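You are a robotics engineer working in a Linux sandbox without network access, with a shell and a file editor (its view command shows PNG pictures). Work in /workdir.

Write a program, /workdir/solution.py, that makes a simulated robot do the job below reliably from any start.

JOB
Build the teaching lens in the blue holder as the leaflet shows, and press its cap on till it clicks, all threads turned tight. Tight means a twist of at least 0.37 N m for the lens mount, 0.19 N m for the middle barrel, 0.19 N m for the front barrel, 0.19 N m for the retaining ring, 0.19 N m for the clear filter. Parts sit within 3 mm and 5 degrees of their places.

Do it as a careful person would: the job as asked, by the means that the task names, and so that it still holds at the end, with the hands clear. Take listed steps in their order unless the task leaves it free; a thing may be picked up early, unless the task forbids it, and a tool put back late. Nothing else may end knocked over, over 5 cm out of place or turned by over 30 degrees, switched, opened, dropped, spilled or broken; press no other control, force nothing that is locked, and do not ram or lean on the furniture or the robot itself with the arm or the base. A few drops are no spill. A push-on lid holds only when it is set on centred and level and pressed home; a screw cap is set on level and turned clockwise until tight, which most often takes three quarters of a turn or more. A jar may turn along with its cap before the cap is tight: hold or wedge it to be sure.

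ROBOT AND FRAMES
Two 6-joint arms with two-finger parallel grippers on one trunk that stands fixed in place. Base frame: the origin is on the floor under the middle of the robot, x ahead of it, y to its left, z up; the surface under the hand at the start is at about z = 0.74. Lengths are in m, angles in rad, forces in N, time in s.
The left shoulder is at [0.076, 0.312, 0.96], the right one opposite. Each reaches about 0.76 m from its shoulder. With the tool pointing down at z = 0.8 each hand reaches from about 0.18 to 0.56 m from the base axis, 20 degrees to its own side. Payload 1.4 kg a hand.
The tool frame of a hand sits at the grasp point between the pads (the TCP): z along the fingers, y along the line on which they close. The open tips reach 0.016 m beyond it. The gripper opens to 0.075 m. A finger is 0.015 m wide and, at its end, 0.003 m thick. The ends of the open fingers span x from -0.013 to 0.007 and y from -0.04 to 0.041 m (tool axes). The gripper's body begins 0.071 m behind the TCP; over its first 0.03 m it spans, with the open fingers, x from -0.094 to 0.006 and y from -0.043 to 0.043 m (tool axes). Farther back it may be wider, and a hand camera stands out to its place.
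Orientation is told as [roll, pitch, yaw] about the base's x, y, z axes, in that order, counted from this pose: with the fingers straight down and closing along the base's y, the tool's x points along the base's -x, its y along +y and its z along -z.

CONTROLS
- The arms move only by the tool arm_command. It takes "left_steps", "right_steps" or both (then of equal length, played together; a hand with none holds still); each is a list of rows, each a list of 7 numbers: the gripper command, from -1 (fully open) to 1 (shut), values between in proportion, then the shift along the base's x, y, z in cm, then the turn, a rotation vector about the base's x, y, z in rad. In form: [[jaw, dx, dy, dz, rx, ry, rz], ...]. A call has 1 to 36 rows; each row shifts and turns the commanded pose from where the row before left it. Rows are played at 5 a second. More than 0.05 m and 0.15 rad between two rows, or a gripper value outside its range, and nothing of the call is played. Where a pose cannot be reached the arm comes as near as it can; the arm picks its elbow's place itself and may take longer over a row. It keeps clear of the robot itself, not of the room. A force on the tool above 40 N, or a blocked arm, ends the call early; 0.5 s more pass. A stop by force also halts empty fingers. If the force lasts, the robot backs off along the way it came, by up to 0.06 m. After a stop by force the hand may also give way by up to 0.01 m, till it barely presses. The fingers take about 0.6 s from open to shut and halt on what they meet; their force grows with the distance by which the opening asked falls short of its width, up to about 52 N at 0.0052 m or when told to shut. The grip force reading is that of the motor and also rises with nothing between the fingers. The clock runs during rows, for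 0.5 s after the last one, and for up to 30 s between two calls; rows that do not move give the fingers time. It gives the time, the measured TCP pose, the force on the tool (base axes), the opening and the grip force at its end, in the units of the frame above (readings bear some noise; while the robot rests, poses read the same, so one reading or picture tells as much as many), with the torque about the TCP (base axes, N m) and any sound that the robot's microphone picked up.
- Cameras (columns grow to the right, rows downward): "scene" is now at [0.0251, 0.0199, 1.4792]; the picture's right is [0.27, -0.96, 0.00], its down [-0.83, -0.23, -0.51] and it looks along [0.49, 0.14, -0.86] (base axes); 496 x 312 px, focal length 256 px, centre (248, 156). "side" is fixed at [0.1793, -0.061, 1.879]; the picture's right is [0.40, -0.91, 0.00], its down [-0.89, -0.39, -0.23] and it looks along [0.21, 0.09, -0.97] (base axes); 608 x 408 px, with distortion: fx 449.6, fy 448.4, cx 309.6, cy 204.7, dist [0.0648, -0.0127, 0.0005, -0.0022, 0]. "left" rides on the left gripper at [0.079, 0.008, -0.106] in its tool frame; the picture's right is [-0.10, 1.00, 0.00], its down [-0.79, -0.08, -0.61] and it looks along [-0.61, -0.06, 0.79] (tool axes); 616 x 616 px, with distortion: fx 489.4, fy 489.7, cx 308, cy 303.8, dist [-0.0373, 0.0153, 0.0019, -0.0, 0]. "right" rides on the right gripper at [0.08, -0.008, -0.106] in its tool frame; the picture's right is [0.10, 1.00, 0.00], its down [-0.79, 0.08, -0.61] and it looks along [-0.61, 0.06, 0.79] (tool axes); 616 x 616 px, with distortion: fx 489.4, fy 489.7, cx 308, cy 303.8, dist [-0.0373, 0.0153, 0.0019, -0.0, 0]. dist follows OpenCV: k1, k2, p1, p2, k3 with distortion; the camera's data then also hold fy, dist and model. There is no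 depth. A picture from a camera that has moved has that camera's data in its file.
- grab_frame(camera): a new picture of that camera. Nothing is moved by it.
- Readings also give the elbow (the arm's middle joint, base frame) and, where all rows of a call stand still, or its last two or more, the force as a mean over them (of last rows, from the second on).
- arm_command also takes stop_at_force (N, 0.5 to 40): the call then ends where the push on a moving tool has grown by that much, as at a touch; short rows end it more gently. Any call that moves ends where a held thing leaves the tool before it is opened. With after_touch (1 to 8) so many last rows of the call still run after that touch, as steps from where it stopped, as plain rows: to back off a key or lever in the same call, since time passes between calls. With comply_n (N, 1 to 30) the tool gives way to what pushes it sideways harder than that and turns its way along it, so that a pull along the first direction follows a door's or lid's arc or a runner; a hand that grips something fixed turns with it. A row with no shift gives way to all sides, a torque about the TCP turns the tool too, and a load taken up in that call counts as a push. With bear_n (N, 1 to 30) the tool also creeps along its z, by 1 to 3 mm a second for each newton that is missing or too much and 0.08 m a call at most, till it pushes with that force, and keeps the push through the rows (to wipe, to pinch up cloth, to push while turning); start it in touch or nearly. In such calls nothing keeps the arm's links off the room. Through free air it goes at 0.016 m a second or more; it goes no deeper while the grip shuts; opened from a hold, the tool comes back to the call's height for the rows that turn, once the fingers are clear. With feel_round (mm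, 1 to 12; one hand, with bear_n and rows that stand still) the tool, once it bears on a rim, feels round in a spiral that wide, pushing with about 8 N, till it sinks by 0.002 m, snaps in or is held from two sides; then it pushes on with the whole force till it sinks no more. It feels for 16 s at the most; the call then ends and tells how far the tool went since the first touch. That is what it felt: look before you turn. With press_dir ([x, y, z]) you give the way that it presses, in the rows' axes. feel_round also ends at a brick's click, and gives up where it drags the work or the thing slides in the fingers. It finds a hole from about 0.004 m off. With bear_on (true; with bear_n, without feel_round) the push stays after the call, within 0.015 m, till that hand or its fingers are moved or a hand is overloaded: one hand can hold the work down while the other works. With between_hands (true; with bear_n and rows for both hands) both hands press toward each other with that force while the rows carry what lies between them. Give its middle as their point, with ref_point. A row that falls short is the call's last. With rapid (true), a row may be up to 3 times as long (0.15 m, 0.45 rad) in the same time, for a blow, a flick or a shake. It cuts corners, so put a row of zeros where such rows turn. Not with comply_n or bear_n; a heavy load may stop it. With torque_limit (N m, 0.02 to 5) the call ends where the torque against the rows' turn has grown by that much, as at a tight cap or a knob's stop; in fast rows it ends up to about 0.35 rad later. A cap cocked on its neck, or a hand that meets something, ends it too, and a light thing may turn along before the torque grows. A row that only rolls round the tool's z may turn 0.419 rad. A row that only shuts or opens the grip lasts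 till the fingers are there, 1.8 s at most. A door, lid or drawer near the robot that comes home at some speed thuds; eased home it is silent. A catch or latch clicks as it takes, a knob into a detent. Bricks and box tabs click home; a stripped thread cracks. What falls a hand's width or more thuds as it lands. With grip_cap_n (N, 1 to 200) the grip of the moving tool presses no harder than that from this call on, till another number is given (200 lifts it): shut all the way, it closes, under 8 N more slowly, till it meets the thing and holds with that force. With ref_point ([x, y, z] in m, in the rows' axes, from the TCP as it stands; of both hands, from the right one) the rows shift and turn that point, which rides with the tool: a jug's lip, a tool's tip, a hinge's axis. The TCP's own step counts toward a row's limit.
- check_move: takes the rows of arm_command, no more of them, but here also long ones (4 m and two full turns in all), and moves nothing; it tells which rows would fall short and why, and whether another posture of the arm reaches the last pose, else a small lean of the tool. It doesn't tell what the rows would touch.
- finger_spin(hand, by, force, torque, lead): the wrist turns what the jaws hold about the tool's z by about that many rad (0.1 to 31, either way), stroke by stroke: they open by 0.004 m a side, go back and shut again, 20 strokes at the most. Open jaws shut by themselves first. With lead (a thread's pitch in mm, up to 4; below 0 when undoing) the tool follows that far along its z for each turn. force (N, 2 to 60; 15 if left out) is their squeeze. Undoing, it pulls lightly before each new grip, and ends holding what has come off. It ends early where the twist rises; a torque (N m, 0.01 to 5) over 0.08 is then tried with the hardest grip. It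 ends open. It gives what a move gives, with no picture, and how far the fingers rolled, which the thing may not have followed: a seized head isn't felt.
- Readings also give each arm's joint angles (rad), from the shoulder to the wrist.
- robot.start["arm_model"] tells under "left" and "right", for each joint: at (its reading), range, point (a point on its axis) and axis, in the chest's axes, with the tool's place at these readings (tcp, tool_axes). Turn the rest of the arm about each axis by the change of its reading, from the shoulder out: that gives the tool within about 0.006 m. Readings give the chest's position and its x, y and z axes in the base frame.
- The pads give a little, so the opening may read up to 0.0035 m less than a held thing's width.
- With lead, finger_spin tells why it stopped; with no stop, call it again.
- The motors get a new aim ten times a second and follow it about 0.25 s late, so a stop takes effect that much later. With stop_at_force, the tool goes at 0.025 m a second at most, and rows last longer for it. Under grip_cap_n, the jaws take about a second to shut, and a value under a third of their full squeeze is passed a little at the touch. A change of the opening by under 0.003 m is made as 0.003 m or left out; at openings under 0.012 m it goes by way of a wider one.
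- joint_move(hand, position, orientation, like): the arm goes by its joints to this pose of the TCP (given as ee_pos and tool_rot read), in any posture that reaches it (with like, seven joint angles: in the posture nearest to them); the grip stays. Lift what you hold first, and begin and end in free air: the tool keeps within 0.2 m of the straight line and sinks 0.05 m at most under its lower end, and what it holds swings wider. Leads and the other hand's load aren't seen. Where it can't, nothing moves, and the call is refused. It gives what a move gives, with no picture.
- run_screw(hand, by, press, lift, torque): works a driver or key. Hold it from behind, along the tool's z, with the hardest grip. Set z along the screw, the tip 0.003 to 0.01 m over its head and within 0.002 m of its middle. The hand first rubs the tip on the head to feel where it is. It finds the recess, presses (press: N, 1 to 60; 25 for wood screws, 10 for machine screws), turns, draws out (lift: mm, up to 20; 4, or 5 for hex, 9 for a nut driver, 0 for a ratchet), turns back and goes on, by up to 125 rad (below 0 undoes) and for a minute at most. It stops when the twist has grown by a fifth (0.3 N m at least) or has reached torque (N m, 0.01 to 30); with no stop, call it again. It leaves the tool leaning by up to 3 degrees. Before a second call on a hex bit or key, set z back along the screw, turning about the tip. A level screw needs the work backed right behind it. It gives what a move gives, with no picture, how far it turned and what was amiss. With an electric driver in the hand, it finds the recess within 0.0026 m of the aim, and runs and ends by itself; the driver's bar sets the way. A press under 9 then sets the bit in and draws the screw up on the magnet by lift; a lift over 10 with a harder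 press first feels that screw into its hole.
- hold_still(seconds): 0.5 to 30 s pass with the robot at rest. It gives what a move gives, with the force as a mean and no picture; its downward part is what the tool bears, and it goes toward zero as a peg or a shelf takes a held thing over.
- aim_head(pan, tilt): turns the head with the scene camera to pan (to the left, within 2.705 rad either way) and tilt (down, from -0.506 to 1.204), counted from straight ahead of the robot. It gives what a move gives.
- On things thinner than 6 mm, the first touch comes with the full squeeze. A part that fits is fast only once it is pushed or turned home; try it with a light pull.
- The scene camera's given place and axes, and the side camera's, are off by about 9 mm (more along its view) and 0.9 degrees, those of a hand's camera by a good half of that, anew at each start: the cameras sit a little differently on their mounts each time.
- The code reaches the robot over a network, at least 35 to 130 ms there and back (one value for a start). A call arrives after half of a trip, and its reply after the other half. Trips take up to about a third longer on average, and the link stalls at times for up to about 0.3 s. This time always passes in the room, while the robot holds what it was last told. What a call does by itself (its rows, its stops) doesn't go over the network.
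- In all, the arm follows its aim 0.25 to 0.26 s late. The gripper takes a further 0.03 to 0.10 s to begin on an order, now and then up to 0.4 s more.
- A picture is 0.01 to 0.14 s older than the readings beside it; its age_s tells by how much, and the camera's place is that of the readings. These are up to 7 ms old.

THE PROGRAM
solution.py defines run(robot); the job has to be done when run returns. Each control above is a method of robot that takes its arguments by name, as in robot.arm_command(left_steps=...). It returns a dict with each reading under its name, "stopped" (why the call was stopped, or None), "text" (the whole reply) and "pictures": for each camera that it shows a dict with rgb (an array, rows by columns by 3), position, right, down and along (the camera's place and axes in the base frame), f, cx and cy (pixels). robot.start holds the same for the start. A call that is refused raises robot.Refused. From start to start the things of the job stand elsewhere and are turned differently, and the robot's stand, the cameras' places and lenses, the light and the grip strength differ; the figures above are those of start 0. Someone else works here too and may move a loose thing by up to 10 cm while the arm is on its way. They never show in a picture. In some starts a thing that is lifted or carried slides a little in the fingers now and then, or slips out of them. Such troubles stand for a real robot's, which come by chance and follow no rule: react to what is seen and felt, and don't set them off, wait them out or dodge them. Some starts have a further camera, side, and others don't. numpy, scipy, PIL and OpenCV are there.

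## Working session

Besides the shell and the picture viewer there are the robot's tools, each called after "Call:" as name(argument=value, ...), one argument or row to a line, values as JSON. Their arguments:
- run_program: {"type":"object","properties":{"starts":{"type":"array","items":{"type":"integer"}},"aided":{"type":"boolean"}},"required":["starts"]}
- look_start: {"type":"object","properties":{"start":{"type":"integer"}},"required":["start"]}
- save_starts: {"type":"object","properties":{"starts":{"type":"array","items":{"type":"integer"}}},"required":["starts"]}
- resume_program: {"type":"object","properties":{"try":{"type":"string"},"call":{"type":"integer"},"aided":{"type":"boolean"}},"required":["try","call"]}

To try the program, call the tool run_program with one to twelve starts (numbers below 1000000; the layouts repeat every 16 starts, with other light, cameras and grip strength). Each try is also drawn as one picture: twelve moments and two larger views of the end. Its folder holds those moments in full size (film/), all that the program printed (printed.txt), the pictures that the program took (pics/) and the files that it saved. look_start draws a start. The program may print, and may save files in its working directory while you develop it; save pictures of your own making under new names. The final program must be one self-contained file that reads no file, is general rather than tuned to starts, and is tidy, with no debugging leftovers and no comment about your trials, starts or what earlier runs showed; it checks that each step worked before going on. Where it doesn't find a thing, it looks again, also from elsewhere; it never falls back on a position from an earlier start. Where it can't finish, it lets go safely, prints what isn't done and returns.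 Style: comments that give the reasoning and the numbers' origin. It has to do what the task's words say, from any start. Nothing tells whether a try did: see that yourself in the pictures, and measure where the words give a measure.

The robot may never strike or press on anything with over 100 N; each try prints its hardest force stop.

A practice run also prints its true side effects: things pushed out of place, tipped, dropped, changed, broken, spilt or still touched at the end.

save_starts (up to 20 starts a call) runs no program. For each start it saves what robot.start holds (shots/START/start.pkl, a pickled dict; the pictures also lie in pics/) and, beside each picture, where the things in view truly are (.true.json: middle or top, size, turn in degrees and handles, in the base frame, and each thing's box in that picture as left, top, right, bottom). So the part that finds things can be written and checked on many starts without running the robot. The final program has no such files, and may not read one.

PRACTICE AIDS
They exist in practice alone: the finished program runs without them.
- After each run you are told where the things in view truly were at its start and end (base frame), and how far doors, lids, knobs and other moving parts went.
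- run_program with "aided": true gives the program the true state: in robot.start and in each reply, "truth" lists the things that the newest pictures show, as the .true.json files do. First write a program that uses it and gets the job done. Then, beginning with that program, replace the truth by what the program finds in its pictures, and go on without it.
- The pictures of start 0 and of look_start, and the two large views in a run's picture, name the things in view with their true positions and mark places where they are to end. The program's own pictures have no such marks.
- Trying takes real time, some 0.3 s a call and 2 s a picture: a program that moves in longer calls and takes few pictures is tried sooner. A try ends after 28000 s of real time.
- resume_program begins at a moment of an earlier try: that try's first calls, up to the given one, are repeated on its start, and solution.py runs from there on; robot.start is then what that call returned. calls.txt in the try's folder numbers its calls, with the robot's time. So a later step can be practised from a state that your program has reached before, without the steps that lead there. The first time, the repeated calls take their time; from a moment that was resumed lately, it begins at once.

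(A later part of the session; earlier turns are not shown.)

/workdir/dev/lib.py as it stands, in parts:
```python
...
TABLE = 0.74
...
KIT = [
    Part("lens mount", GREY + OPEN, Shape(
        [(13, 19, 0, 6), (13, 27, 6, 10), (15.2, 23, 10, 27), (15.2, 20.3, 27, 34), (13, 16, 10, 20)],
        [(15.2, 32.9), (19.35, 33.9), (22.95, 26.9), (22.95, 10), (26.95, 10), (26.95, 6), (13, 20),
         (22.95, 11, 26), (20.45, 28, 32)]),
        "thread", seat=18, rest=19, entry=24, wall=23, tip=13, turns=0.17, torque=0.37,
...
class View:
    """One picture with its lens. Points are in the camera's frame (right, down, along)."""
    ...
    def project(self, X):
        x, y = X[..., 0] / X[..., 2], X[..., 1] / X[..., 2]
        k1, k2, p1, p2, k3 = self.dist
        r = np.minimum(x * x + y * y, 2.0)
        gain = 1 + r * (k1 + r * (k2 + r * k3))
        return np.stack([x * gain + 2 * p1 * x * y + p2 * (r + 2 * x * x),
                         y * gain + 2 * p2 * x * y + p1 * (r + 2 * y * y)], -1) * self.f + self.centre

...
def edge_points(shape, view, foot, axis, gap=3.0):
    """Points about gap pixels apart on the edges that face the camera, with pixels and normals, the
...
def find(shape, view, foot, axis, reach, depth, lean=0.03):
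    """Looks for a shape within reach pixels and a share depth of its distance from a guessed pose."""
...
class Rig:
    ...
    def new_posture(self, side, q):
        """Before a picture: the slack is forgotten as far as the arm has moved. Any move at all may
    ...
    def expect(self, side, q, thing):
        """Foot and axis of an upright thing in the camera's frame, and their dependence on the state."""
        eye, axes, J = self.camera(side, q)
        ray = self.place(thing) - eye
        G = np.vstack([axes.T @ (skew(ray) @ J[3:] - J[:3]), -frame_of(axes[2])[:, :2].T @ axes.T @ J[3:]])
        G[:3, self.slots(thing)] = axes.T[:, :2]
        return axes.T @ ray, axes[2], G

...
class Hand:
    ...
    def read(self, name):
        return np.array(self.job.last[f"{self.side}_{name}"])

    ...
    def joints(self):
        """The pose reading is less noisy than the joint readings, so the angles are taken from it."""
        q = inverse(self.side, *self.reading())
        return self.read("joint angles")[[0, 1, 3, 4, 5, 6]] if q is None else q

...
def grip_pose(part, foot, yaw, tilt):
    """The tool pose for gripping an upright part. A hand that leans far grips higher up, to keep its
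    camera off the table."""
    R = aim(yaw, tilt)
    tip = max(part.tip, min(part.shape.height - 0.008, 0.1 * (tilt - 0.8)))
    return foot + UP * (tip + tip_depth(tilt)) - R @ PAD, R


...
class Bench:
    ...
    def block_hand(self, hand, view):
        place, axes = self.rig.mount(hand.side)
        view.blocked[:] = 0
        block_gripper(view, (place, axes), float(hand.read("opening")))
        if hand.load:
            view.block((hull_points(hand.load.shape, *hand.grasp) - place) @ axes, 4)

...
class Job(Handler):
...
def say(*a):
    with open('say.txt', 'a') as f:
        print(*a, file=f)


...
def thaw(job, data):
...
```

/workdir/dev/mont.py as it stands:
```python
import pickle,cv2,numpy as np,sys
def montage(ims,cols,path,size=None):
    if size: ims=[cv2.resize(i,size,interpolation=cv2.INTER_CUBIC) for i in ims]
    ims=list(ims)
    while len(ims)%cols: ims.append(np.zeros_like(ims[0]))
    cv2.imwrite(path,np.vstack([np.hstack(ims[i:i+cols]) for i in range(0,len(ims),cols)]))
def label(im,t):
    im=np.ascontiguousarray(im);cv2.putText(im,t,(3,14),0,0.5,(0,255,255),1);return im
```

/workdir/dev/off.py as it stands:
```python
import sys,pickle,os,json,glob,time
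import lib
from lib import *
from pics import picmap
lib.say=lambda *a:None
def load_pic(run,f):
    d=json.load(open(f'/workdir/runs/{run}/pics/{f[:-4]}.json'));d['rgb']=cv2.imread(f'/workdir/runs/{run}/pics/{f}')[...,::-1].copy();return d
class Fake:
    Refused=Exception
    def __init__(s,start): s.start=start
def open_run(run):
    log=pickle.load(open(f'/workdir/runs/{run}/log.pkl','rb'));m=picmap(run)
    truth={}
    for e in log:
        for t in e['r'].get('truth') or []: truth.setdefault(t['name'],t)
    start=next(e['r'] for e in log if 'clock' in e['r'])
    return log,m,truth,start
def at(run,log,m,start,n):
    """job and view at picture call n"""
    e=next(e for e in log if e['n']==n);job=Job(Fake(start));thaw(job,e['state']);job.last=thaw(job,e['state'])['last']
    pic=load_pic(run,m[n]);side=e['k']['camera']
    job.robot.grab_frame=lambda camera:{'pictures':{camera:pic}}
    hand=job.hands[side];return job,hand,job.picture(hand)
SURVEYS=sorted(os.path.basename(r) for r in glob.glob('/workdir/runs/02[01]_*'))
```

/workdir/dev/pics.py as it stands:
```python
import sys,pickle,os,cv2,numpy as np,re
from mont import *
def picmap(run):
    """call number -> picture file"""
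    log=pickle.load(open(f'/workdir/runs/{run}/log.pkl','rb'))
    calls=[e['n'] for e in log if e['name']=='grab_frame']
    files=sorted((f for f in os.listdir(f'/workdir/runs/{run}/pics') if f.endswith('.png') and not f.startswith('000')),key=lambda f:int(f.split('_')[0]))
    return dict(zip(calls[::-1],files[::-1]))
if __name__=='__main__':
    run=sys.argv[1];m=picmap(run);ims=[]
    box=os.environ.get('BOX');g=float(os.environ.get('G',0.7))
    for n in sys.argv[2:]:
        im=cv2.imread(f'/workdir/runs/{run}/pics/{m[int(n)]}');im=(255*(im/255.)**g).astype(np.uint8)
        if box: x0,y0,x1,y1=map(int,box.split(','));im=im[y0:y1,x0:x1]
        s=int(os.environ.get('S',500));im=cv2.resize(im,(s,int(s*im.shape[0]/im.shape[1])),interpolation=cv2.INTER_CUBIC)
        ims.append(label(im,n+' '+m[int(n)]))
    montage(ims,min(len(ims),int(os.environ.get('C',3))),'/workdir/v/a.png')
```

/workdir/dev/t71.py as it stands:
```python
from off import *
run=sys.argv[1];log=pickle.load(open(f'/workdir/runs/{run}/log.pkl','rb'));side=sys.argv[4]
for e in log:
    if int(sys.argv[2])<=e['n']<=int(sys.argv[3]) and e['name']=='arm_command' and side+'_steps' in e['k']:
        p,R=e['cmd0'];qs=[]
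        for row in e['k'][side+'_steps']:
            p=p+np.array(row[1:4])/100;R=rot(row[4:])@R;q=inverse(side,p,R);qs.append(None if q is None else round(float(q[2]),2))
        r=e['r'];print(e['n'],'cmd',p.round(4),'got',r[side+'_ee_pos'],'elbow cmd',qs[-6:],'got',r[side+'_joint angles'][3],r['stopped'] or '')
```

```bash
cd /workdir; n=$(grep -n "TROUBLE" runs/043_start147/say.txt | head -1 | cut -d: -f1); sed -n "$((n-22)),$((n+25))p" runs/043_start147/say.txt | cut -c1-200
```

```text
    foot [-0.2 -0.8 21.3]
#141 t=248 l rows 2 p [0.518  0.0385 0.7921] yaw 0.09 F [-1.6, 0.3, 1.5] T [-0.02, -0.04, -0.04] op 0.0452 48.2   
    foot [-0.4 -0.7 21.1]
#142 t=249 l rows 2 p [0.5175 0.0397 0.7882] yaw 0.09 F [-0.2, -0.2, 3.7] T [0.13, 0.0, -0.01] op 0.0452 49.4   
    foot [-0.4 -0.  17.5]
#143 t=250 l rows 2 p [0.5182 0.0396 0.7888] yaw 0.09 F [-1.2, 0.1, 1.0] T [0.16, 0.01, 0.0] op 0.0452 49.4   
    foot [-0.2 -0.3 17.8]
#144 t=252 l rows 2 p [0.5172 0.039  0.7882] yaw 0.09 F [0.5, -0.8, 3.0] T [0.17, 0.1, 0.05] op 0.0452 49.1   
    foot [-0.4 -0.3 17.7]
#145 t=252 l rows 2 p [0.5181 0.0397 0.7883] yaw 0.09 F [-1.7, 0.7, 3.5] T [0.12, 0.03, 0.08] op 0.0452 49.5   
    foot [-0.3 -0.1 17.5]
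#146 t=254 l rows 2 p [0.5177 0.0399 0.7877] yaw 0.09 F [-1.6, 0.2, 3.8] T [0.02, -0.06, 0.03] op 0.0452 48.4   
    foot [-0.4  0.  17.4]
#147 t=258 l rows 19 p [0.5207 0.0439 0.7887] yaw -1.00 F [0.8, -0.3, 0.6] T [0.0, 0.11, -0.14] op 0.0452 49.1 {'torque_limit': 0.4} stopped in row 13 (left hand): the torque grew by the amount asked;
    turned 1.09 [-0.2 -0.2 18.3]
#148 t=259 l rows 2 p [0.5207 0.0439 0.7887] yaw -1.00 F [0.5, 0.0, 0.96] T [0.01, 0.08, -0.05] op 0.0452 48.7   
#149 t=260 l rows 1 p [0.5206 0.0439 0.7882] yaw -1.00 F [1.13, -0.44, 0.02] T [0.02, 0.03, -0.02] op 0.0592 0.0   
#150 t=262 l rows 7 p [0.5196 0.0422 0.7884] yaw -0.21 F [-0.2, 1.8, -0.2] T [-0.01, 0.0, -0.04] op 0.0592 0.2   
#151 t=263 l rows 2 p [0.5216 0.0406 0.7867] yaw -0.20 F [3.2, -2.9, -0.2] T [0.05, 0.03, 0.02] op 0.0592 0.0   
#152 t=264 l rows 2 p [0.5188 0.0406 0.7848] yaw -0.21 F [-2.0, 2.4, 0.5] T [-0.01, 0.03, 0.01] op 0.0592 0.0   
#153 t=265 l rows 2 p [0.519  0.0414 0.7839] yaw -0.21 F [2.7, -2.0, -1.4] T [-0.02, 0.02, 0.02] op 0.0592 0.0   
#154 t=266 l rows 1 p [0.5185 0.0398 0.7829] yaw -0.21 F [-0.71, 0.7, 0.04] T [-0.08, 0.0, 0.01] op 0.0512 51.1   
TROUBLE the fingers did not shut on the lens mount as they should [('lens mount', array([0.5239, 0.0397, 0.758 ]))]
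#155 t=267 l rows 1 p [0.5179 0.0405 0.7831] yaw -0.21 F [0.13, 0.15, -0.56] T [0.02, -0.02, -0.04] op 0.075 0.0   
#156 t=269 l rows 5 p [0.5161 0.0426 0.8215] yaw -0.21 F [1.3, -0.3, -0.6] T [-0.03, 0.0, 0.01] op 0.075 0.2   
#158 picture left
  seen holder ('score 0.42 share 1.00', [0.5, 0.3, -0.1])
  TRUTH lens mount [0.52, 0.04, 0.775] foot [0.758, 0.792] yaw -56.0 tilt 0
  on lens lens mount score 0.72 z 17.8 aside 0.0 lean 0.3 depth -0.6 [ 0.   0.  17.8]
#159 t=271 r rows 1 p [ 0.2416 -0.5199  0.9601] yaw -0.60 F [-0.5, -0.3, 0.4] T [-0.01, -0.01, -0.02] op 0.075 0.0   
#160 t=272 r rows 1 p [ 0.2416 -0.5199  0.9601] yaw -0.60 F [0.2, -0.44, 0.19] T [0.06, 0.0, 0.0] op 0.075 0.1   
#161 t=274 l rows 4 p [0.5194 0.0425 0.8188] yaw -0.51 F [1.2, -1.4, 0.5] T [0.02, -0.03, 0.02] op 0.059 0.2   
#162 t=275 l rows 4 p [0.5194 0.0428 0.7928] yaw -0.50 F [1.4, -0.6, 0.1] T [-0.02, 0.02, 0.03] op 0.059 0.1   
#163 t=276 l rows 2 p [0.5202 0.0423 0.7902] yaw -0.50 F [-0.9, -0.8, -0.8] T [-0.01, 0.01, 0.03] op 0.059 0.0   
#164 t=277 l rows 2 p [0.5197 0.0416 0.7865] yaw -0.51 F [-1.7, 1.6, 0.8] T [0.02, 0.01, -0.01] op 0.059 0.1   
#165 t=278 l rows 1 p [0.5194 0.0426 0.7855] yaw -0.51 F [-1.03, 0.57, 0.65] T [-0.06, 0.06, -0.01] op 0.0456 15.8   
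#166 t=279 l rows 1 p [0.5198 0.0423 0.7856] yaw -0.51 F [1.53, -0.9, 1.14] T [-0.07, 0.2, 0.01] op 0.0452 48.8   
#167 t=280 l rows 12 p [0.5197 0.0424 0.7861] yaw -0.54 F [1.1, -1.0, 1.6] T [0.02, 0.01, -0.17] op 0.0452 49.4 {'torque_limit': 0.4} stopped in row 2 (left hand): the torque grew by the amount asked;
    turned 1.11 [ 0.1 -0.  18. ]
#168 t=281 l rows 2 p [0.5197 0.0424 0.7861] yaw -0.54 F [0.31, 0.13, 0.85] T [-0.02, 0.0, -0.1] op 0.0452 49.8   
#169 t=282 l rows 1 p [0.5194 0.0418 0.7861] yaw -0.53 F [-0.47, 0.35, -0.04] T [0.01, 0.02, 0.01] op 0.0592 0.0   
#170 t=284 l rows 4 p [0.5202 0.0412 0.7907] yaw -0.20 F [0.9, -0.4, 0.8] T [-0.02, 0.05, -0.04] op 0.0592 0.0   
#171 t=285 l rows 2 p [0.5214 0.0404 0.791 ] yaw -0.21 F [-0.4, 0.0, 0.2] T [-0.02, -0.01, 0.01] op 0.0592 0.2   
#172 t=286 l rows 2 p [0.5198 0.0412 0.7869] yaw -0.21 F [2.0, -1.4, 0.0] T [0.03, 0.0, -0.02] op 0.0592 0.1   
#173 t=288 l rows 1 p [0.5192 0.0399 0.7854] yaw -0.21 F [0.22, 0.26, 0.15] T [-0.07, 0.05, -0.03] op 0.0452 51.0   
#174 t=289 l rows 3 p [0.519  0.0399 0.7849] yaw -0.21 F [0.09, -0.53, 2.51] T [-0.01, 0.02, 0.22] op 0.0452 51.2   
#175 t=290 l rows 3 p [0.5192 0.0401 0.7848] yaw -0.23 F [-0.05, -0.2, 1.62] T [-0.14, 0.0, 0.33] op 0.0452 50.7   
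#176 t=291 l rows 3 p [0.5202 0.0409 0.7857] yaw -0.25 F [0.56, -1.27, 2.54] T [0.0, 0.0, 0.38] op 0.0452 50.5   
```

```bash
cd /workdir; sed -n 1442,1462p runs/043_start155/say.txt | cut -c1-200; sed -n 1678,1712p runs/043_start155/say.txt | cut -c1-200
```

```text
fetch front cap [ 0.6642 -0.1539  0.74  ] None
relay front cap right 0.24 0.51
#1130 t=1741 l rows 22 p [0.2444 0.5199 0.9607] yaw 0.59 F [0.86, 0.98, 0.37] T [0.02, 0.02, 0.02] op 0.0686 0.2   
#1131 t=1746 r rows 22 p [ 0.6417 -0.1601  0.8119] yaw 0.23 F [-4.57, -0.9, -0.45] T [-0.01, -0.03, 0.04] op 0.0705 0.1   
#1134 picture right
#1135 t=1750 r rows 5 p [ 0.6619 -0.1561  0.8249] yaw 0.23 F [-6.07, -1.44, -0.16] T [0.01, -0.02, -0.03] op 0.0705 0.1   
#1136 t=1752 r rows 7 p [ 0.6604 -0.1564  0.7674] yaw 0.23 F [-0.5, 0.5, 0.3] T [0.0, 0.02, 0.01] op 0.0705 0.0   
#1138 picture right
  MISS front cap ('score 0.60 share 1.00', [-1.4, 0.3, 6.6])
#1139 t=1755 r rows 6 p [ 0.6542 -0.1573  0.8179] yaw 0.23 F [-2.8, -0.6, -0.9] T [-0.01, -0.01, -0.03] op 0.0705 0.1   
fetch front cap [ 0.6646 -0.1539  0.74  ] None
relay front cap right 0.24 0.51
#1140 t=1756 r rows 4 p [ 0.6343 -0.162   0.7893] yaw 0.23 F [6.03, 1.4, -0.41] T [-0.01, 0.02, 0.04] op 0.0705 0.0   
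#1144 picture right
#1145 t=1762 r rows 5 p [ 0.6632 -0.1551  0.8338] yaw 0.23 F [-5.93, -1.77, -0.06] T [-0.04, -0.03, 0.02] op 0.0705 0.1   
#1146 t=1763 r rows 7 p [ 0.6608 -0.1561  0.7652] yaw 0.24 F [1.2, 0.2, 1.1] T [0.01, 0.01, -0.02] op 0.0705 0.1   
#1148 picture right
  MISS front cap ('score 0.56 share 1.00', [-1.8, -0.8, 5.7])
#1149 t=1766 r rows 6 p [ 0.6557 -0.1574  0.812 ] yaw 0.24 F [3.7, 0.9, 0.1] T [0.03, 0.04, -0.02] op 0.0705 0.1   
fetch front cap [ 0.6649 -0.154   0.74  ] None
relay front cap right 0.24 0.51
fetch front cap [ 0.6625 -0.1606  0.74  ] None
relay front cap right 0.23 0.51
#1387 t=2037 r rows 4 p [ 0.6381 -0.1666  0.7994] yaw 0.22 F [5.55, 1.1, 0.08] T [-0.02, 0.06, 0.01] op 0.0699 0.0   
#1391 picture right
#1392 t=2042 r rows 5 p [ 0.6594 -0.1626  0.8379] yaw 0.22 F [-6.14, -1.44, -0.32] T [-0.01, -0.05, -0.02] op 0.0699 0.0   
#1393 t=2044 r rows 8 p [ 0.6564 -0.1626  0.7695] yaw 0.22 F [-1.0, -0.8, -0.1] T [0.01, -0.04, -0.01] op 0.0699 0.0   
#1395 picture right
  MISS front cap ('score 0.61 share 1.00', [-0.9, -1.3, 3.9])
#1396 t=2047 r rows 6 p [ 0.6511 -0.1645  0.8217] yaw 0.22 F [-2.5, -1.0, -0.5] T [-0.02, 0.03, 0.02] op 0.0699 0.0   
fetch front cap [ 0.6621 -0.1612  0.74  ] None
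relay front cap right 0.23 0.59
#1397 t=2049 r rows 6 p [ 0.6322 -0.1674  0.8006] yaw 0.22 F [4.85, 1.1, -0.51] T [0.0, 0.06, 0.0] op 0.0699 0.1   
#1401 picture right
#1402 t=2054 r rows 4 p [ 0.6514 -0.163   0.8114] yaw 0.23 F [-3.68, -0.86, -0.14] T [0.01, 0.02, 0.01] op 0.0699 0.1   
#1403 t=2056 r rows 5 p [ 0.6567 -0.1615  0.7654] yaw 0.22 F [1.5, 0.8, 1.3] T [-0.01, 0.01, 0.02] op 0.0699 0.0   
#1405 picture right
#1406 t=2058 r rows 2 p [ 0.6582 -0.1602  0.7663] yaw 0.23 F [-0.3, -0.4, 2.4] T [0.0, 0.06, 0.01] op 0.0699 0.0   
#1407 t=2059 r rows 2 p [ 0.6572 -0.1613  0.7608] yaw 0.23 F [-2.1, -0.4, -1.3] T [-0.01, -0.04, -0.04] op 0.0699 0.1   
#1408 t=2060 r rows 1 p [ 0.6583 -0.1611  0.7603] yaw 0.23 F [0.1, -0.04, 0.3] T [0.03, 0.0, 0.03] op 0.0559 11.2   
#1409 t=2062 r rows 4 p [ 0.6555 -0.1617  0.8089] yaw 0.23 F [0.0, -0.4, -0.9] T [0.02, -0.02, 0.02] op 0.0559 11.4   
#1411 picture right
  load front cap ('score 0.81', 1, [-0.7, 0.8, 1.5], [-0.3, -0.5, 0.2])
#1412 t=2067 r rows 18 p [ 0.416  -0.0013  0.8201] yaw 0.69 F [0.05, 0.54, 0.47] T [-0.01, -0.01, 0.02] op 0.0559 11.1   
#1414 picture right
  load front cap ('score 0.80', 1, [0.1, -0.0, -0.1], [0.0, 0.2, -0.0])
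  seen holder ('score 0.67 share 0.23', [1.3, -0.7, 1.9])
#1415 t=2070 r rows 6 p [ 0.4158 -0.0026  0.7763] yaw 0.69 F [1.3, 0.0, -0.4] T [0.0, -0.01, 0.01] op 0.0559 11.5   
    foot [ 0.2  0.5 15.1]
#1416 t=2072 r rows 2 p [ 0.4155 -0.0028  0.774 ] yaw 0.69 F [-0.3, 0.1, 0.0] T [0.0, 0.0, 0.0] op 0.0559 11.0   
    foot [ 0.3  0.4 13.6]
#1417 t=2072 r rows 2 p [ 0.4167 -0.0031  0.774 ] yaw 0.69 F [-0.1, 0.1, 0.2] T [0.0, 0.05, -0.02] op 0.0559 11.6   
    foot [ 0.6  0.4 13.1]
#1418 t=2074 r rows 2 p [ 0.4092 -0.0079  0.7685] yaw 0.69 F [0.5, 0.6, -0.6] T [0.0, -0.02, -0.01] op 0.0559 11.2   
    foot [-7.6 -5.4  7. ]
#1419 t=2074 r rows 2 p [ 0.4191 -0.001   0.7653] yaw 0.69 F [-0.9, -0.1, 1.0] T [0.02, -0.01, 0.01] op 0.0559 11.2   
```

```bash
cd /workdir; n=$(grep -n "TROUBLE" runs/043_start148/say.txt | head -1 | cut -d: -f1); m=$(grep -n "fetch middle" runs/043_start148/say.txt | head -2 | tail -1| cut -d: -f1); sed -n "$m,$((n+5))p" runs/043_start148/say.txt | grep -v "^#.*rows 2 " | cut -c1-160 | awk '/foot \[/ && !/TRUTH/{printf "%s", $0; f=1; next} f{print ""; f=0} {print}' | sed 's/    foot//g' | cut -c1-420
```

```text
fetch middle barrel [ 0.4343 -0.1699  0.74  ] [ 0.2  -0.9   0.52]
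#325 t=516 r rows 16 p [ 0.2411 -0.5205  0.9607] yaw -0.60 F [-1.13, 1.0, -0.27] T [-0.01, -0.04, 0.0] op 0.0751 0.2   
#326 t=523 l rows 31 p [ 0.4324 -0.1753  0.8119] yaw -0.89 F [-1.19, 1.85, -0.17] T [0.0, 0.01, 0.0] op 0.0617 0.0   
#328 picture left
#329 t=528 l rows 3 p [ 0.43   -0.1648  0.8251] yaw -0.90 F [1.99, -3.32, 0.03] T [0.0, 0.02, 0.01] op 0.0617 0.0   
#330 t=530 l rows 5 p [ 0.4306 -0.1658  0.7803] yaw -0.90 F [-0.7, 0.5, -0.2] T [0.02, -0.01, -0.03] op 0.0617 0.1   
#332 picture left
#335 t=534 l rows 1 p [ 0.4314 -0.1663  0.7733] yaw -0.90 F [0.48, -0.64, 0.38] T [0.0, 0.02, -0.01] op 0.0488 10.2   
#336 t=535 l rows 4 p [ 0.4297 -0.165   0.8203] yaw -0.90 F [-0.1, 0.3, -1.1] T [0.0, -0.04, -0.03] op 0.0488 9.8   
#338 picture left
  load middle barrel ('score 0.54', 1, [0.9, -0.0, -0.7], [0.1, 0.4, -0.1])
#339 t=544 l rows 19 p [0.5123 0.1506 0.8424] yaw 0.28 F [2.05, -0.78, -1.14] T [0.03, 0.02, -0.01] op 0.0488 9.7   
#340 t=545 l rows 1 p [0.5126 0.1493 0.8436] yaw 0.28 F [0.08, 0.37, -1.08] T [-0.03, 0.01, -0.01] op 0.0482 47.8   
#342 picture left
  load middle barrel ('score 0.54', 1, [0.0, -0.0, -0.0], [0.1, -0.1, -0.0])
  seen holder ('score 0.63 share 0.68', [0.8, 0.5, 0.1])
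    held [-4.5  2.  70.2]
  TRUTH middle barrel [0.517, 0.142, 0.831] foot [0.81, 0.851] yaw -12.0 tilt 1
#348 picture left
  load middle barrel ('score 0.53', 1, [0.1, -0.0, -0.1], [-0.0, 0.1, 0.0])
  seen holder ('score 0.63 share 0.67', [-0.5, -0.2, -0.4])
    held [-0.7  1.3 67. ]
  TRUTH middle barrel [0.521, 0.142, 0.827] foot [0.807, 0.847] yaw -12.0 tilt 0
== CHECKPOINT 348 hover middle barrel
 [-0.7  1.3 67. ] [ 1.7  0.1 62.9] [ 0.5 -0.3 58. ] [ 2.1 -0.5 55.6] [ 2.1 -0.6 55.6] [ 2.  -0.2 55.4] [ 1.8 -0.7 55. ] [ 1.7 -0.8 54.8]
#356 t=561 l rows 10 p [0.5183 0.1469 0.828 ] yaw 0.28 F [-1.0, 0.2, 2.2] T [0.0, 0.05, -0.01] op 0.0482 47.4   
 [ 2.2 -0.2 54.9] [ 2.4 -0.5 55.4] [ 2.1 -0.6 55.2] [ 2.  -1.  55.1] [ 2.2 -0.3 54.7]
#361 t=567 l rows 10 p [0.519  0.1478 0.8276] yaw 0.29 F [-0.7, -0.1, 3.0] T [0.02, 0.06, 0.03] op 0.0482 47.6   
 [ 2.8  1.  54.9] [ 2.5 -0.2 55.5] [ 2.6  0.7 55.2] [ 2.3 -0.2 55. ] [ 2.2  0.2 54.7]
#366 t=574 l rows 10 p [0.5193 0.1476 0.8274] yaw 0.28 F [-0.4, 0.6, 4.4] T [-0.03, 0.1, 0.0] op 0.0482 47.8   
 [ 3.   0.6 54.9] [ 3.6  0.7 55.9] [ 2.5 -0.8 55.3] [ 2.5 -0.8 55.1] [ 2.4 -0.5 54.7]
#372 picture left
  load middle barrel ('score 0.55', 1, [-0.0, 0.0, 0.1], [-0.0, 0.1, 0.0])
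  seen holder ('score 0.61 share 0.64', [0.2, -1.3, -0.5])
    held [ 3.1 -0.5 55.8]
  TRUTH middle barrel [0.524, 0.14, 0.816] foot [0.795, 0.837] yaw -12.0 tilt 1
#373 t=580 l rows 3 p [0.5134 0.1491 0.8328] yaw 0.28 F [-1.6, 0.6, -1.9] T [-0.01, -0.01, 0.01] op 0.0482 48.0   
#378 picture left
  load middle barrel ('score 0.53', 1, [0.0, 0.0, 0.0], [-0.0, 0.0, 0.0])
  seen holder ('score 0.64 share 0.67', [0.7, 1.4, 0.2])
    held [-1.7 -0.7 67.2]
  TRUTH middle barrel [0.52, 0.14, 0.827] foot [0.807, 0.848] yaw -12.0 tilt 0
#383 picture left
  load middle barrel ('score 0.52', 1, [-0.2, -0.0, 0.1], [0.0, -0.1, -0.0])
  seen holder ('score 0.63 share 0.68', [0.7, 0.3, 0.5])
    held [ 0.1 -0.7 69.2]
  TRUTH middle barrel [0.521, 0.139, 0.83] foot [0.809, 0.85] yaw -12.0 tilt 0
== CHECKPOINT 383 hover middle barrel
 [ 0.1 -0.7 69.2] [ 2.3 -0.3 64.7] [ 0.   0.3 58.8] [ 1.4 -0.4 55.3] [ 1.5 -0.6 55.1] [ 1.2 -0.9 55.1] [ 1.  -1.  54.3] [ 1.6 -0.4 54.9] [ 1.2 -0.5 54.6] [ 1.  -0.8 54.5] [ 0.5 -0.8 54.2]
#394 t=601 l rows 10 p [0.5166 0.1461 0.827 ] yaw 0.28 F [-1.6, 0.6, 4.0] T [-0.01, 0.05, 0.01] op 0.0482 47.8   
 [ 1.3 -0.7 54.6] [ 1.7 -0.4 55. ] [ 1.5 -0.6 54.9] [ 1.3 -0.6 54.7] [ 1.  -0.8 54.5]
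#399 t=607 l rows 10 p [0.5177 0.1471 0.8274] yaw 0.28 F [-1.4, -0.8, 3.2] T [-0.05, 0.08, 0.0] op 0.0482 48.1   
 [ 1.4 -0.5 54.5] [ 1.7 -0.8 55. ] [ 0.9 -1.3 54.8] [ 1.2 -0.7 54.5] [ 1.1 -0.9 54.2]
#404 t=613 l rows 10 p [0.518  0.1474 0.8271] yaw 0.28 F [-1.8, 1.2, 4.8] T [-0.04, 0.08, 0.0] op 0.0482 47.9   
 [ 2.1  0.1 54.3] [ 2.5 -0.4 55.2] [ 2.  -0.5 54.7] [ 2.  -0.3 54.5] [ 1.6 -1.  54.2]
#410 picture left
  load middle barrel ('score 0.56', 1, [0.3, 0.1, -0.3], [-0.1, 0.3, 0.0])
  seen holder ('score 0.60 share 0.64', [-0.7, -1.7, -0.6])
    held [ 1.9 -0.2 55.7]
  TRUTH middle barrel [0.523, 0.14, 0.816] foot [0.795, 0.837] yaw -12.0 tilt 1
#411 t=620 l rows 3 p [0.5119 0.1493 0.8338] yaw 0.28 F [0.6, -0.2, -1.5] T [-0.01, -0.02, 0.0] op 0.0482 48.1   
#416 picture left
  load middle barrel ('score 0.53', 1, [-0.2, -0.1, 0.2], [0.0, -0.0, -0.0])
  seen holder ('score 0.62 share 0.68', [0.1, 1.3, -0.3])
    held [ 0.2  0.2 68.3]
  TRUTH middle barrel [0.522, 0.14, 0.828] foot [0.808, 0.849] yaw -12.0 tilt 0
== CHECKPOINT 416 hover middle barrel
 [ 0.2  0.2 68.3] [ 2.7 -1.3 63.2] [ 0.3 -1.1 57.6] [ 1.8 -0.5 55.3] [ 1.9 -0.6 55.4] [ 1.6 -0.1 54.7] [ 1.5 -0.3 54.8] [ 1.5 -0.7 54.4]
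#424 t=633 l rows 10 p [0.5175 0.1479 0.8271] yaw 0.28 F [-1.9, 0.9, 3.1] T [-0.02, 0.06, 0.01] op 0.0482 48.0   
 [ 2.   0.4 54.8] [ 2.2  0.  55.3] [ 1.9 -0.1 55. ] [ 1.6 -1.3 54.7] [ 1.5 -1.3 54.5]
#429 t=640 l rows 10 p [0.5181 0.1473 0.8277] yaw 0.28 F [-0.5, 0.6, 3.0] T [0.03, 0.11, 0.07] op 0.0482 47.7   
 [ 2.4  0.6 54.7] [ 2.2 -0.7 55.3] [ 1.9 -0.6 55. ] [ 2.  -0.7 54.7] [ 1.9 -0.6 54.6]
#434 t=646 l rows 10 p [0.5202 0.1476 0.8276] yaw 0.28 F [-1.8, -0.2, 4.7] T [-0.01, 0.13, 0.0] op 0.0482 47.9   
 [ 4.4  0.2 54.8] [ 4.3 -1.  55.5] [ 3.9 -1.6 55.5] [ 3.7 -0.1 54.8] [ 3.4 -1.  54.8]
#440 picture left
  load middle barrel ('score 0.55', 1, [0.2, 0.1, -0.2], [-0.0, 0.2, 0.0])
  seen holder ('score 0.61 share 0.64', [0.1, -1.2, -0.4])
    held [ 3.8 -1.  55.9]
  TRUTH middle barrel [0.524, 0.139, 0.816] foot [0.795, 0.837] yaw -12.0 tilt 2
TROUBLE the middle barrel does not go in [('middle barrel', array([0.5237, 0.1472, 0.7959]))]
#441 t=652 l rows 3 p [0.5155 0.1485 0.8393] yaw 0.28 F [0.9, -1.2, -0.7] T [0.05, 0.06, 0.02] op 0.0482 47.0   
#443 picture left
  load middle barrel ('score 0.52', 1, [-0.2, -0.0, 0.2], [0.0, -0.0, -0.0])
#444 t=658 l rows 18 p [ 0.3565 -0.0536  0.8271] yaw -0.87 F [-0.52, 0.85, -0.42] T [0.03, 0.01, 0.02] op 0.0482 47.7   
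#446 picture left
```

```bash
cd /workdir/dev; cat > t73.py <<'EOF'
from off import *
import glob,re,collections
tips=collections.defaultdict(list); low=collections.Counter(); tot=collections.Counter(); rubs=collections.defaultdict(list)
for d in sorted(glob.glob('/workdir/runs/03[1-3]_*/say.txt')+glob.glob('/workdir/runs/043_*/say.txt')):
    L=open(d).read().split('\n'); part=None; turned=None; run=d.split('/')[3]; nr=0
    for l in L:
        m=re.match(r'== CHECKPOINT \d+ (hover|built) (.*)',l)
        if m:
            p=next(k for k in KIT if k.name==m.group(2))
            if m.group(1)=='hover':
                if part is not p: nr=0
                part=p; turned=None
            else:
                rubs[p.name].append((nr,run)); part=None
        if part and turned is None and re.match(r'#\d+ t=\d+ l rows 10 ',l): nr+=1
        m=re.match(r'    turned (\S+)',l)
        if m: turned=float(m.group(1))
        m=re.match(r'#(\d+) t=\d+ l rows 1 p \[\s*(\S+)\s+(\S+)\s+(\S+?)\s*\].* op (\S+) (\S+)',l)
        if m and part and turned is not None and float(m.group(6))>25:
            done=np.clip(turned/(part.turns*2*math.pi),0,1); foot=part.rest+done*(part.seat-part.rest)
            z=grip_pose(part,np.array([0,0,TABLE+foot]),0,0.42)[0][2]
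            tips[part.name].append((round((float(m.group(4))-z)*1e3,1),run,m.group(1),m.group(5)))
for k,v in tips.items():
    a=np.array([x[0] for x in v]); print(k,len(a),'mean %.1f sd %.1f'%(a.mean(),a.std()),'n<-2:',(a<-2).sum(),'n>2:',(a>2).sum(),sorted(v)[:3],max(v))
for k,v in rubs.items(): print(k,len(v),[(n,r[:3]+r[9:]) for n,r in v if n])
EOF
python3 t73.py | sed 's/np.float64//g'; S=616 C=2 python3 pics.py 043_start155 1134 1138
```

```text
lens mount 45 mean -0.5 sd 1.1 n<-2: 2 n>2: 0 [((-4.2), '043_start147', '154', '0.0512'), ((-2.3), '031_start8', '130', '0.0451'), ((-1.8), '043_start148', '164', '0.0452')] ((1.6), '033_start143', '238', '0.0448')
middle barrel 372 mean -0.8 sd 1.1 n<-2: 41 n>2: 4 [((-5.8), '031_start3', '294', '0.0479'), ((-4.5), '032_start122', '445', '0.0484'), ((-3.9), '032_start122', '420', '0.048')] ((3.8), '043_start143', '482', '0.0481')
front barrel 367 mean -0.3 sd 1.1 n<-2: 25 n>2: 7 [((-5.1), '031_start3', '632', '0.0576'), ((-4.5), '043_start136', '635', '0.0574'), ((-3.0), '031_start8', '581', '0.0577')] ((3.1), '043_start155', '807', '0.0572')
retaining ring 372 mean -0.4 sd 1.3 n<-2: 33 n>2: 8 [((-5.4), '033_start131', '759', '0.0572'), ((-3.9), '032_start117', '834', '0.057'), ((-3.5), '033_start121', '909', '0.0572')] ((4.2), '043_start155', '1021', '0.0569')
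clear filter 263 mean -0.2 sd 1.2 n<-2: 18 n>2: 11 [((-3.3), '043_start136', '946', '0.0562'), ((-3.2), '031_start3', '871', '0.055'), ((-3.0), '031_start15', '1082', '0.0546')] ((3.3), '033_start137', '971', '0.0543')
lens mount 42 []
small lens cell 42 [(3, '043143')]
aperture ring 42 [(3, '033134')]
middle barrel 42 [(1, '032121'), (6, '033121'), (3, '033138'), (3, '033143'), (3, '043121'), (9, '043148')]
iris unit 42 [(12, '0311'), (3, '03115'), (1, '032122'), (3, '032126')]
flat lens cell 41 [(2, '043153')]
focus ring 41 []
front barrel 41 [(1, '03115')]
large lens cell 41 [(7, '032121'), (3, '043153')]
retaining ring 41 [(6, '033125'), (3, '033137'), (3, '043122')]
clear filter 41 []
front cap 41 []
```

View /workdir/v/a.png

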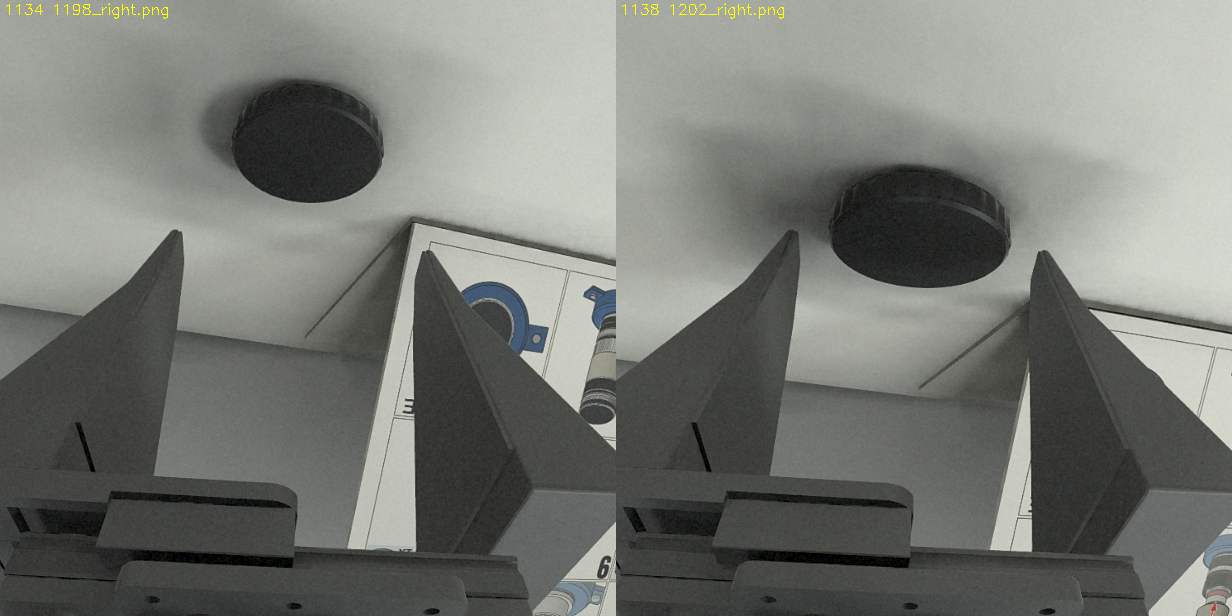

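```bash
cd /workdir/dev; cat t54.py; cat crop.py; sed -n 1,60p off.py | cut -c1-200
```

```text
from off import *
run=sys.argv[1];n=int(sys.argv[2]);name=sys.argv[3]
log,m,truth,start=open_run(run)
e=next(e for e in log if e['n']==n);job=Job(Fake(start));job.last=thaw(job,e['state'])['last'];hand=job.hands[e['k']['camera']]
view=View(load_pic(run,m[n]));view.q=hand.joints();job.rig.new_posture(hand.side,view.q);job.block_hand(hand,view)
eye,axes,_=job.rig.camera(hand.side,view.q)
part=next(p for p in KIT if p.name==name);foot=axes.T@(np.r_[truth[name]['centre'][:2],TABLE]-eye)
px=view.project(foot+axes[2]*part.shape.height/2);print('pixel',px,norm(foot))
edges=np.linalg.norm(view.directions,axis=2)
busy=cv2.GaussianBlur(cv2.resize(edges*(view.blocked==0),None,fx=0.25,fy=0.25,interpolation=cv2.INTER_AREA),(0,0),3);c,r=(px/4).astype(int);print('busy',busy[max(r-6,0):r+6,c-6:c+6].max())
for p in KIT:
    f=find(p.shape,view,foot,axes[2],30,0.0)
    if f and f.score>0.35: print(p.name,'%.2f ev %.0f share %.2f'%(f.score,f.evidence,f.share),tone(p.shape,view,f.foot,f.axis).round(2),has_colour(p,view,f.foot,f.axis))
# crop.py RUN "part" calls... : enlarged crops about the part's true place
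from off import *
from mont import *
run,name=sys.argv[1:3];log,m,truth,start=open_run(run);ims=[]
for n in map(int,sys.argv[3:]):
    e=next(e for e in log if e['n']==n);job=Job(Fake(start));job.last=thaw(job,e['state'])['last'];hand=job.hands[e['k']['camera']]
    t=next(t for x in log if x['n']>=n for t in x['r'].get('truth') or [] if t['name']==name)
    view=View(load_pic(run,m[n]));eye,axes,_=job.rig.camera(hand.side,hand.joints());X=axes.T@(np.array(t['centre'])-eye);px=view.project(X);h=int(0.042*490/X[2])
    im=cv2.getRectSubPix(view.rgb[...,::-1].copy(),(2*h,2*h),tuple(map(float,px)));im=(255*(im/255.)**float(os.environ.get('G',0.7))).astype(np.uint8)
    S=int(os.environ.get('S',300));ims.append(label(cv2.resize(im,(S,S),interpolation=cv2.INTER_CUBIC),str(n)))
montage(ims,min(len(ims),int(os.environ.get('C',4))),'/workdir/v/a.png')
import sys,pickle,os,json,glob,time
import lib
from lib import *
from pics import picmap
lib.say=lambda *a:None
def load_pic(run,f):
    d=json.load(open(f'/workdir/runs/{run}/pics/{f[:-4]}.json'));d['rgb']=cv2.imread(f'/workdir/runs/{run}/pics/{f}')[...,::-1].copy();return d
class Fake:
    Refused=Exception
    def __init__(s,start): s.start=start
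def open_run(run):
    log=pickle.load(open(f'/workdir/runs/{run}/log.pkl','rb'));m=picmap(run)
    truth={}
    for e in log:
        for t in e['r'].get('truth') or []: truth.setdefault(t['name'],t)
    start=next(e['r'] for e in log if 'clock' in e['r'])
    return log,m,truth,start
def at(run,log,m,start,n):
    """job and view at picture call n"""
    e=next(e for e in log if e['n']==n);job=Job(Fake(start));thaw(job,e['state']);job.last=thaw(job,e['state'])['last']
    pic=load_pic(run,m[n]);side=e['k']['camera']
    job.robot.grab_frame=lambda camera:{'pictures':{camera:pic}}
    hand=job.hands[side];return job,hand,job.picture(hand)
SURVEYS=sorted(os.path.basename(r) for r in glob.glob('/workdir/runs/02[01]_*'))
```

```bash
cd /workdir/dev; cat > t74.py <<'EOF'
from off import *
from mont import *
run=sys.argv[1];name=sys.argv[2]
log,m,truth,start=open_run(run);ims=[]
part=next(p for p in KIT if p.name==name)
for n in map(int,sys.argv[3:]):
    e=next(e for e in log if e['n']==n);job=Job(Fake(start));job.last=thaw(job,e['state'])['last'];hand=job.hands[e['k']['camera']]
    view=View(load_pic(run,m[n]));view.q=hand.joints();job.rig.new_posture(hand.side,view.q);job.block_hand(hand,view)
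    foot,axis,G=job.rig.expect(hand.side,view.q,part)
    print(n,'q',view.q.round(3),'expect',foot*1e3,'sd',(np.sqrt(np.diag(G@job.rig.C@G.T))*1e3).round(1))
    for depth in (0.0,0.02,0.05,0.1):
        f=find(part.shape,view,foot,axis,15,depth)
        print('  ',depth,'%.2f'%f.score,((f.foot-foot)*1e3).round(1),np.degrees(np.cross(axis,f.axis)).round(1),(np.sqrt(np.diag(np.linalg.inv(0.3*f.information)))*1e3).round(2))
    X,px,*_=edge_points(part.shape,view,f.foot,f.axis);c=view.project(f.foot+f.axis*part.shape.height/2);h=110;S=500
    im=cv2.getRectSubPix(view.rgb[...,::-1].copy(),(2*h,2*h),tuple(map(float,c)));im=cv2.resize((255*(im/255.)**0.6).astype(np.uint8),(S,S),interpolation=cv2.INTER_CUBIC)
    for p in px: cv2.circle(im,tuple((((p-c)*S/2/h+S/2-0.5)*16).round().astype(int).tolist()),16,(0,0,255),-1,cv2.LINE_AA,4)
    ims.append(label(im,str(n)))
montage(ims,len(ims),'/workdir/v/a.png')
EOF
python3 t74.py 043_start155 "front cap" 1134 1138 1405; python3 t71.py 043_start155 1131 1140 right
```

```text
1134 q [0.23  1.071 0.874 0.566 1.538 0.017] expect [  0.2176 -63.3684 183.6713] sd [1.  0.7 0.8 2.5 2.4]
   0.0 0.61 [-0.1 -1.4  2.3] [-2.  -0.2 -0.2] [ 0.15  0.33  1.06 12.16 11.17]
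   0.02 0.77 [-0.2 -1.4  4.4] [-0.1  0.1  0.2] [0.17 0.34 1.11 9.53 9.83]
   0.05 0.76 [-0.2 -1.4  4.5] [-0.1  0.1  0.2] [0.17 0.35 1.12 9.56 9.94]
   0.1 0.76 [-0.2 -1.4  4.5] [-0.1  0.1  0.2] [0.17 0.35 1.12 9.56 9.94]
1138 q [0.229 1.257 0.69  0.564 1.538 0.016] expect [  0.324  -28.2896 148.9532] sd [0.8 0.6 0.7 2.5 2.4]
   0.0 0.46 [-2.7  1.2  0.7] [-0.3  0.5  1.2] [0.15 0.15 0.79 8.38 7.  ]
   0.02 0.60 [-1.4  0.4  6.9] [-2.4 -0.1  0.1] [0.12 0.12 0.72 7.25 7.07]
   0.05 0.67 [-1.5  0.8 10.3] [-0.9  0.   0.2] [0.12 0.13 0.76 6.15 7.21]
   0.1 0.73 [-1.5  1.   9.7] [-0.3  0.1  0.3] [0.13 0.12 0.73 6.11 6.09]
1405 q [ 0.23   1.146  0.953  0.325  1.53  -0.001] expect [ -1.7789 -27.4141 147.278 ] sd [0.7 0.5 0.6 2.3 2.3]
   0.0 0.74 [ 0.2 -2.2  1.1] [-0.2  0.   0.1] [0.12 0.12 0.64 5.13 5.08]
   0.02 0.74 [ 0.2 -2.2  1.1] [-0.2  0.   0.1] [0.12 0.12 0.64 5.12 5.09]
   0.05 0.74 [ 0.2 -2.2  1.1] [-0.2  0.   0.1] [0.12 0.12 0.64 5.13 5.08]
   0.1 0.74 [ 0.2 -2.2  1.1] [-0.2  0.   0.1] [0.12 0.12 0.64 5.13 5.08]
1131 cmd [ 0.6517 -0.1546  0.8341] got [0.6498, -0.1556, 0.8323] elbow cmd [1.19, 1.04, 0.96, 0.86, 0.86, 0.86] got 0.876 
1135 cmd [ 0.6684 -0.1503  0.8382] got [0.6718, -0.1512, 0.8453] elbow cmd [0.77, 0.68, 0.56, 0.56, 0.56] got 0.586 
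1136 cmd [ 0.6689 -0.1502  0.7842] got [0.6693, -0.1514, 0.7872] elbow cmd [0.64, 0.66, 0.68, 0.69, 0.7, 0.7] got 0.691 
1139 cmd [ 0.6688 -0.1502  0.8383] got [0.6639, -0.1525, 0.8375] elbow cmd [0.67, 0.64, 0.61, 0.57, 0.55, 0.55] got 0.579 
1140 cmd [ 0.6526 -0.1544  0.8334] got [0.6433, -0.1573, 0.8069] elbow cmd [0.72, 0.84, 0.84, 0.84] got 0.831 
```

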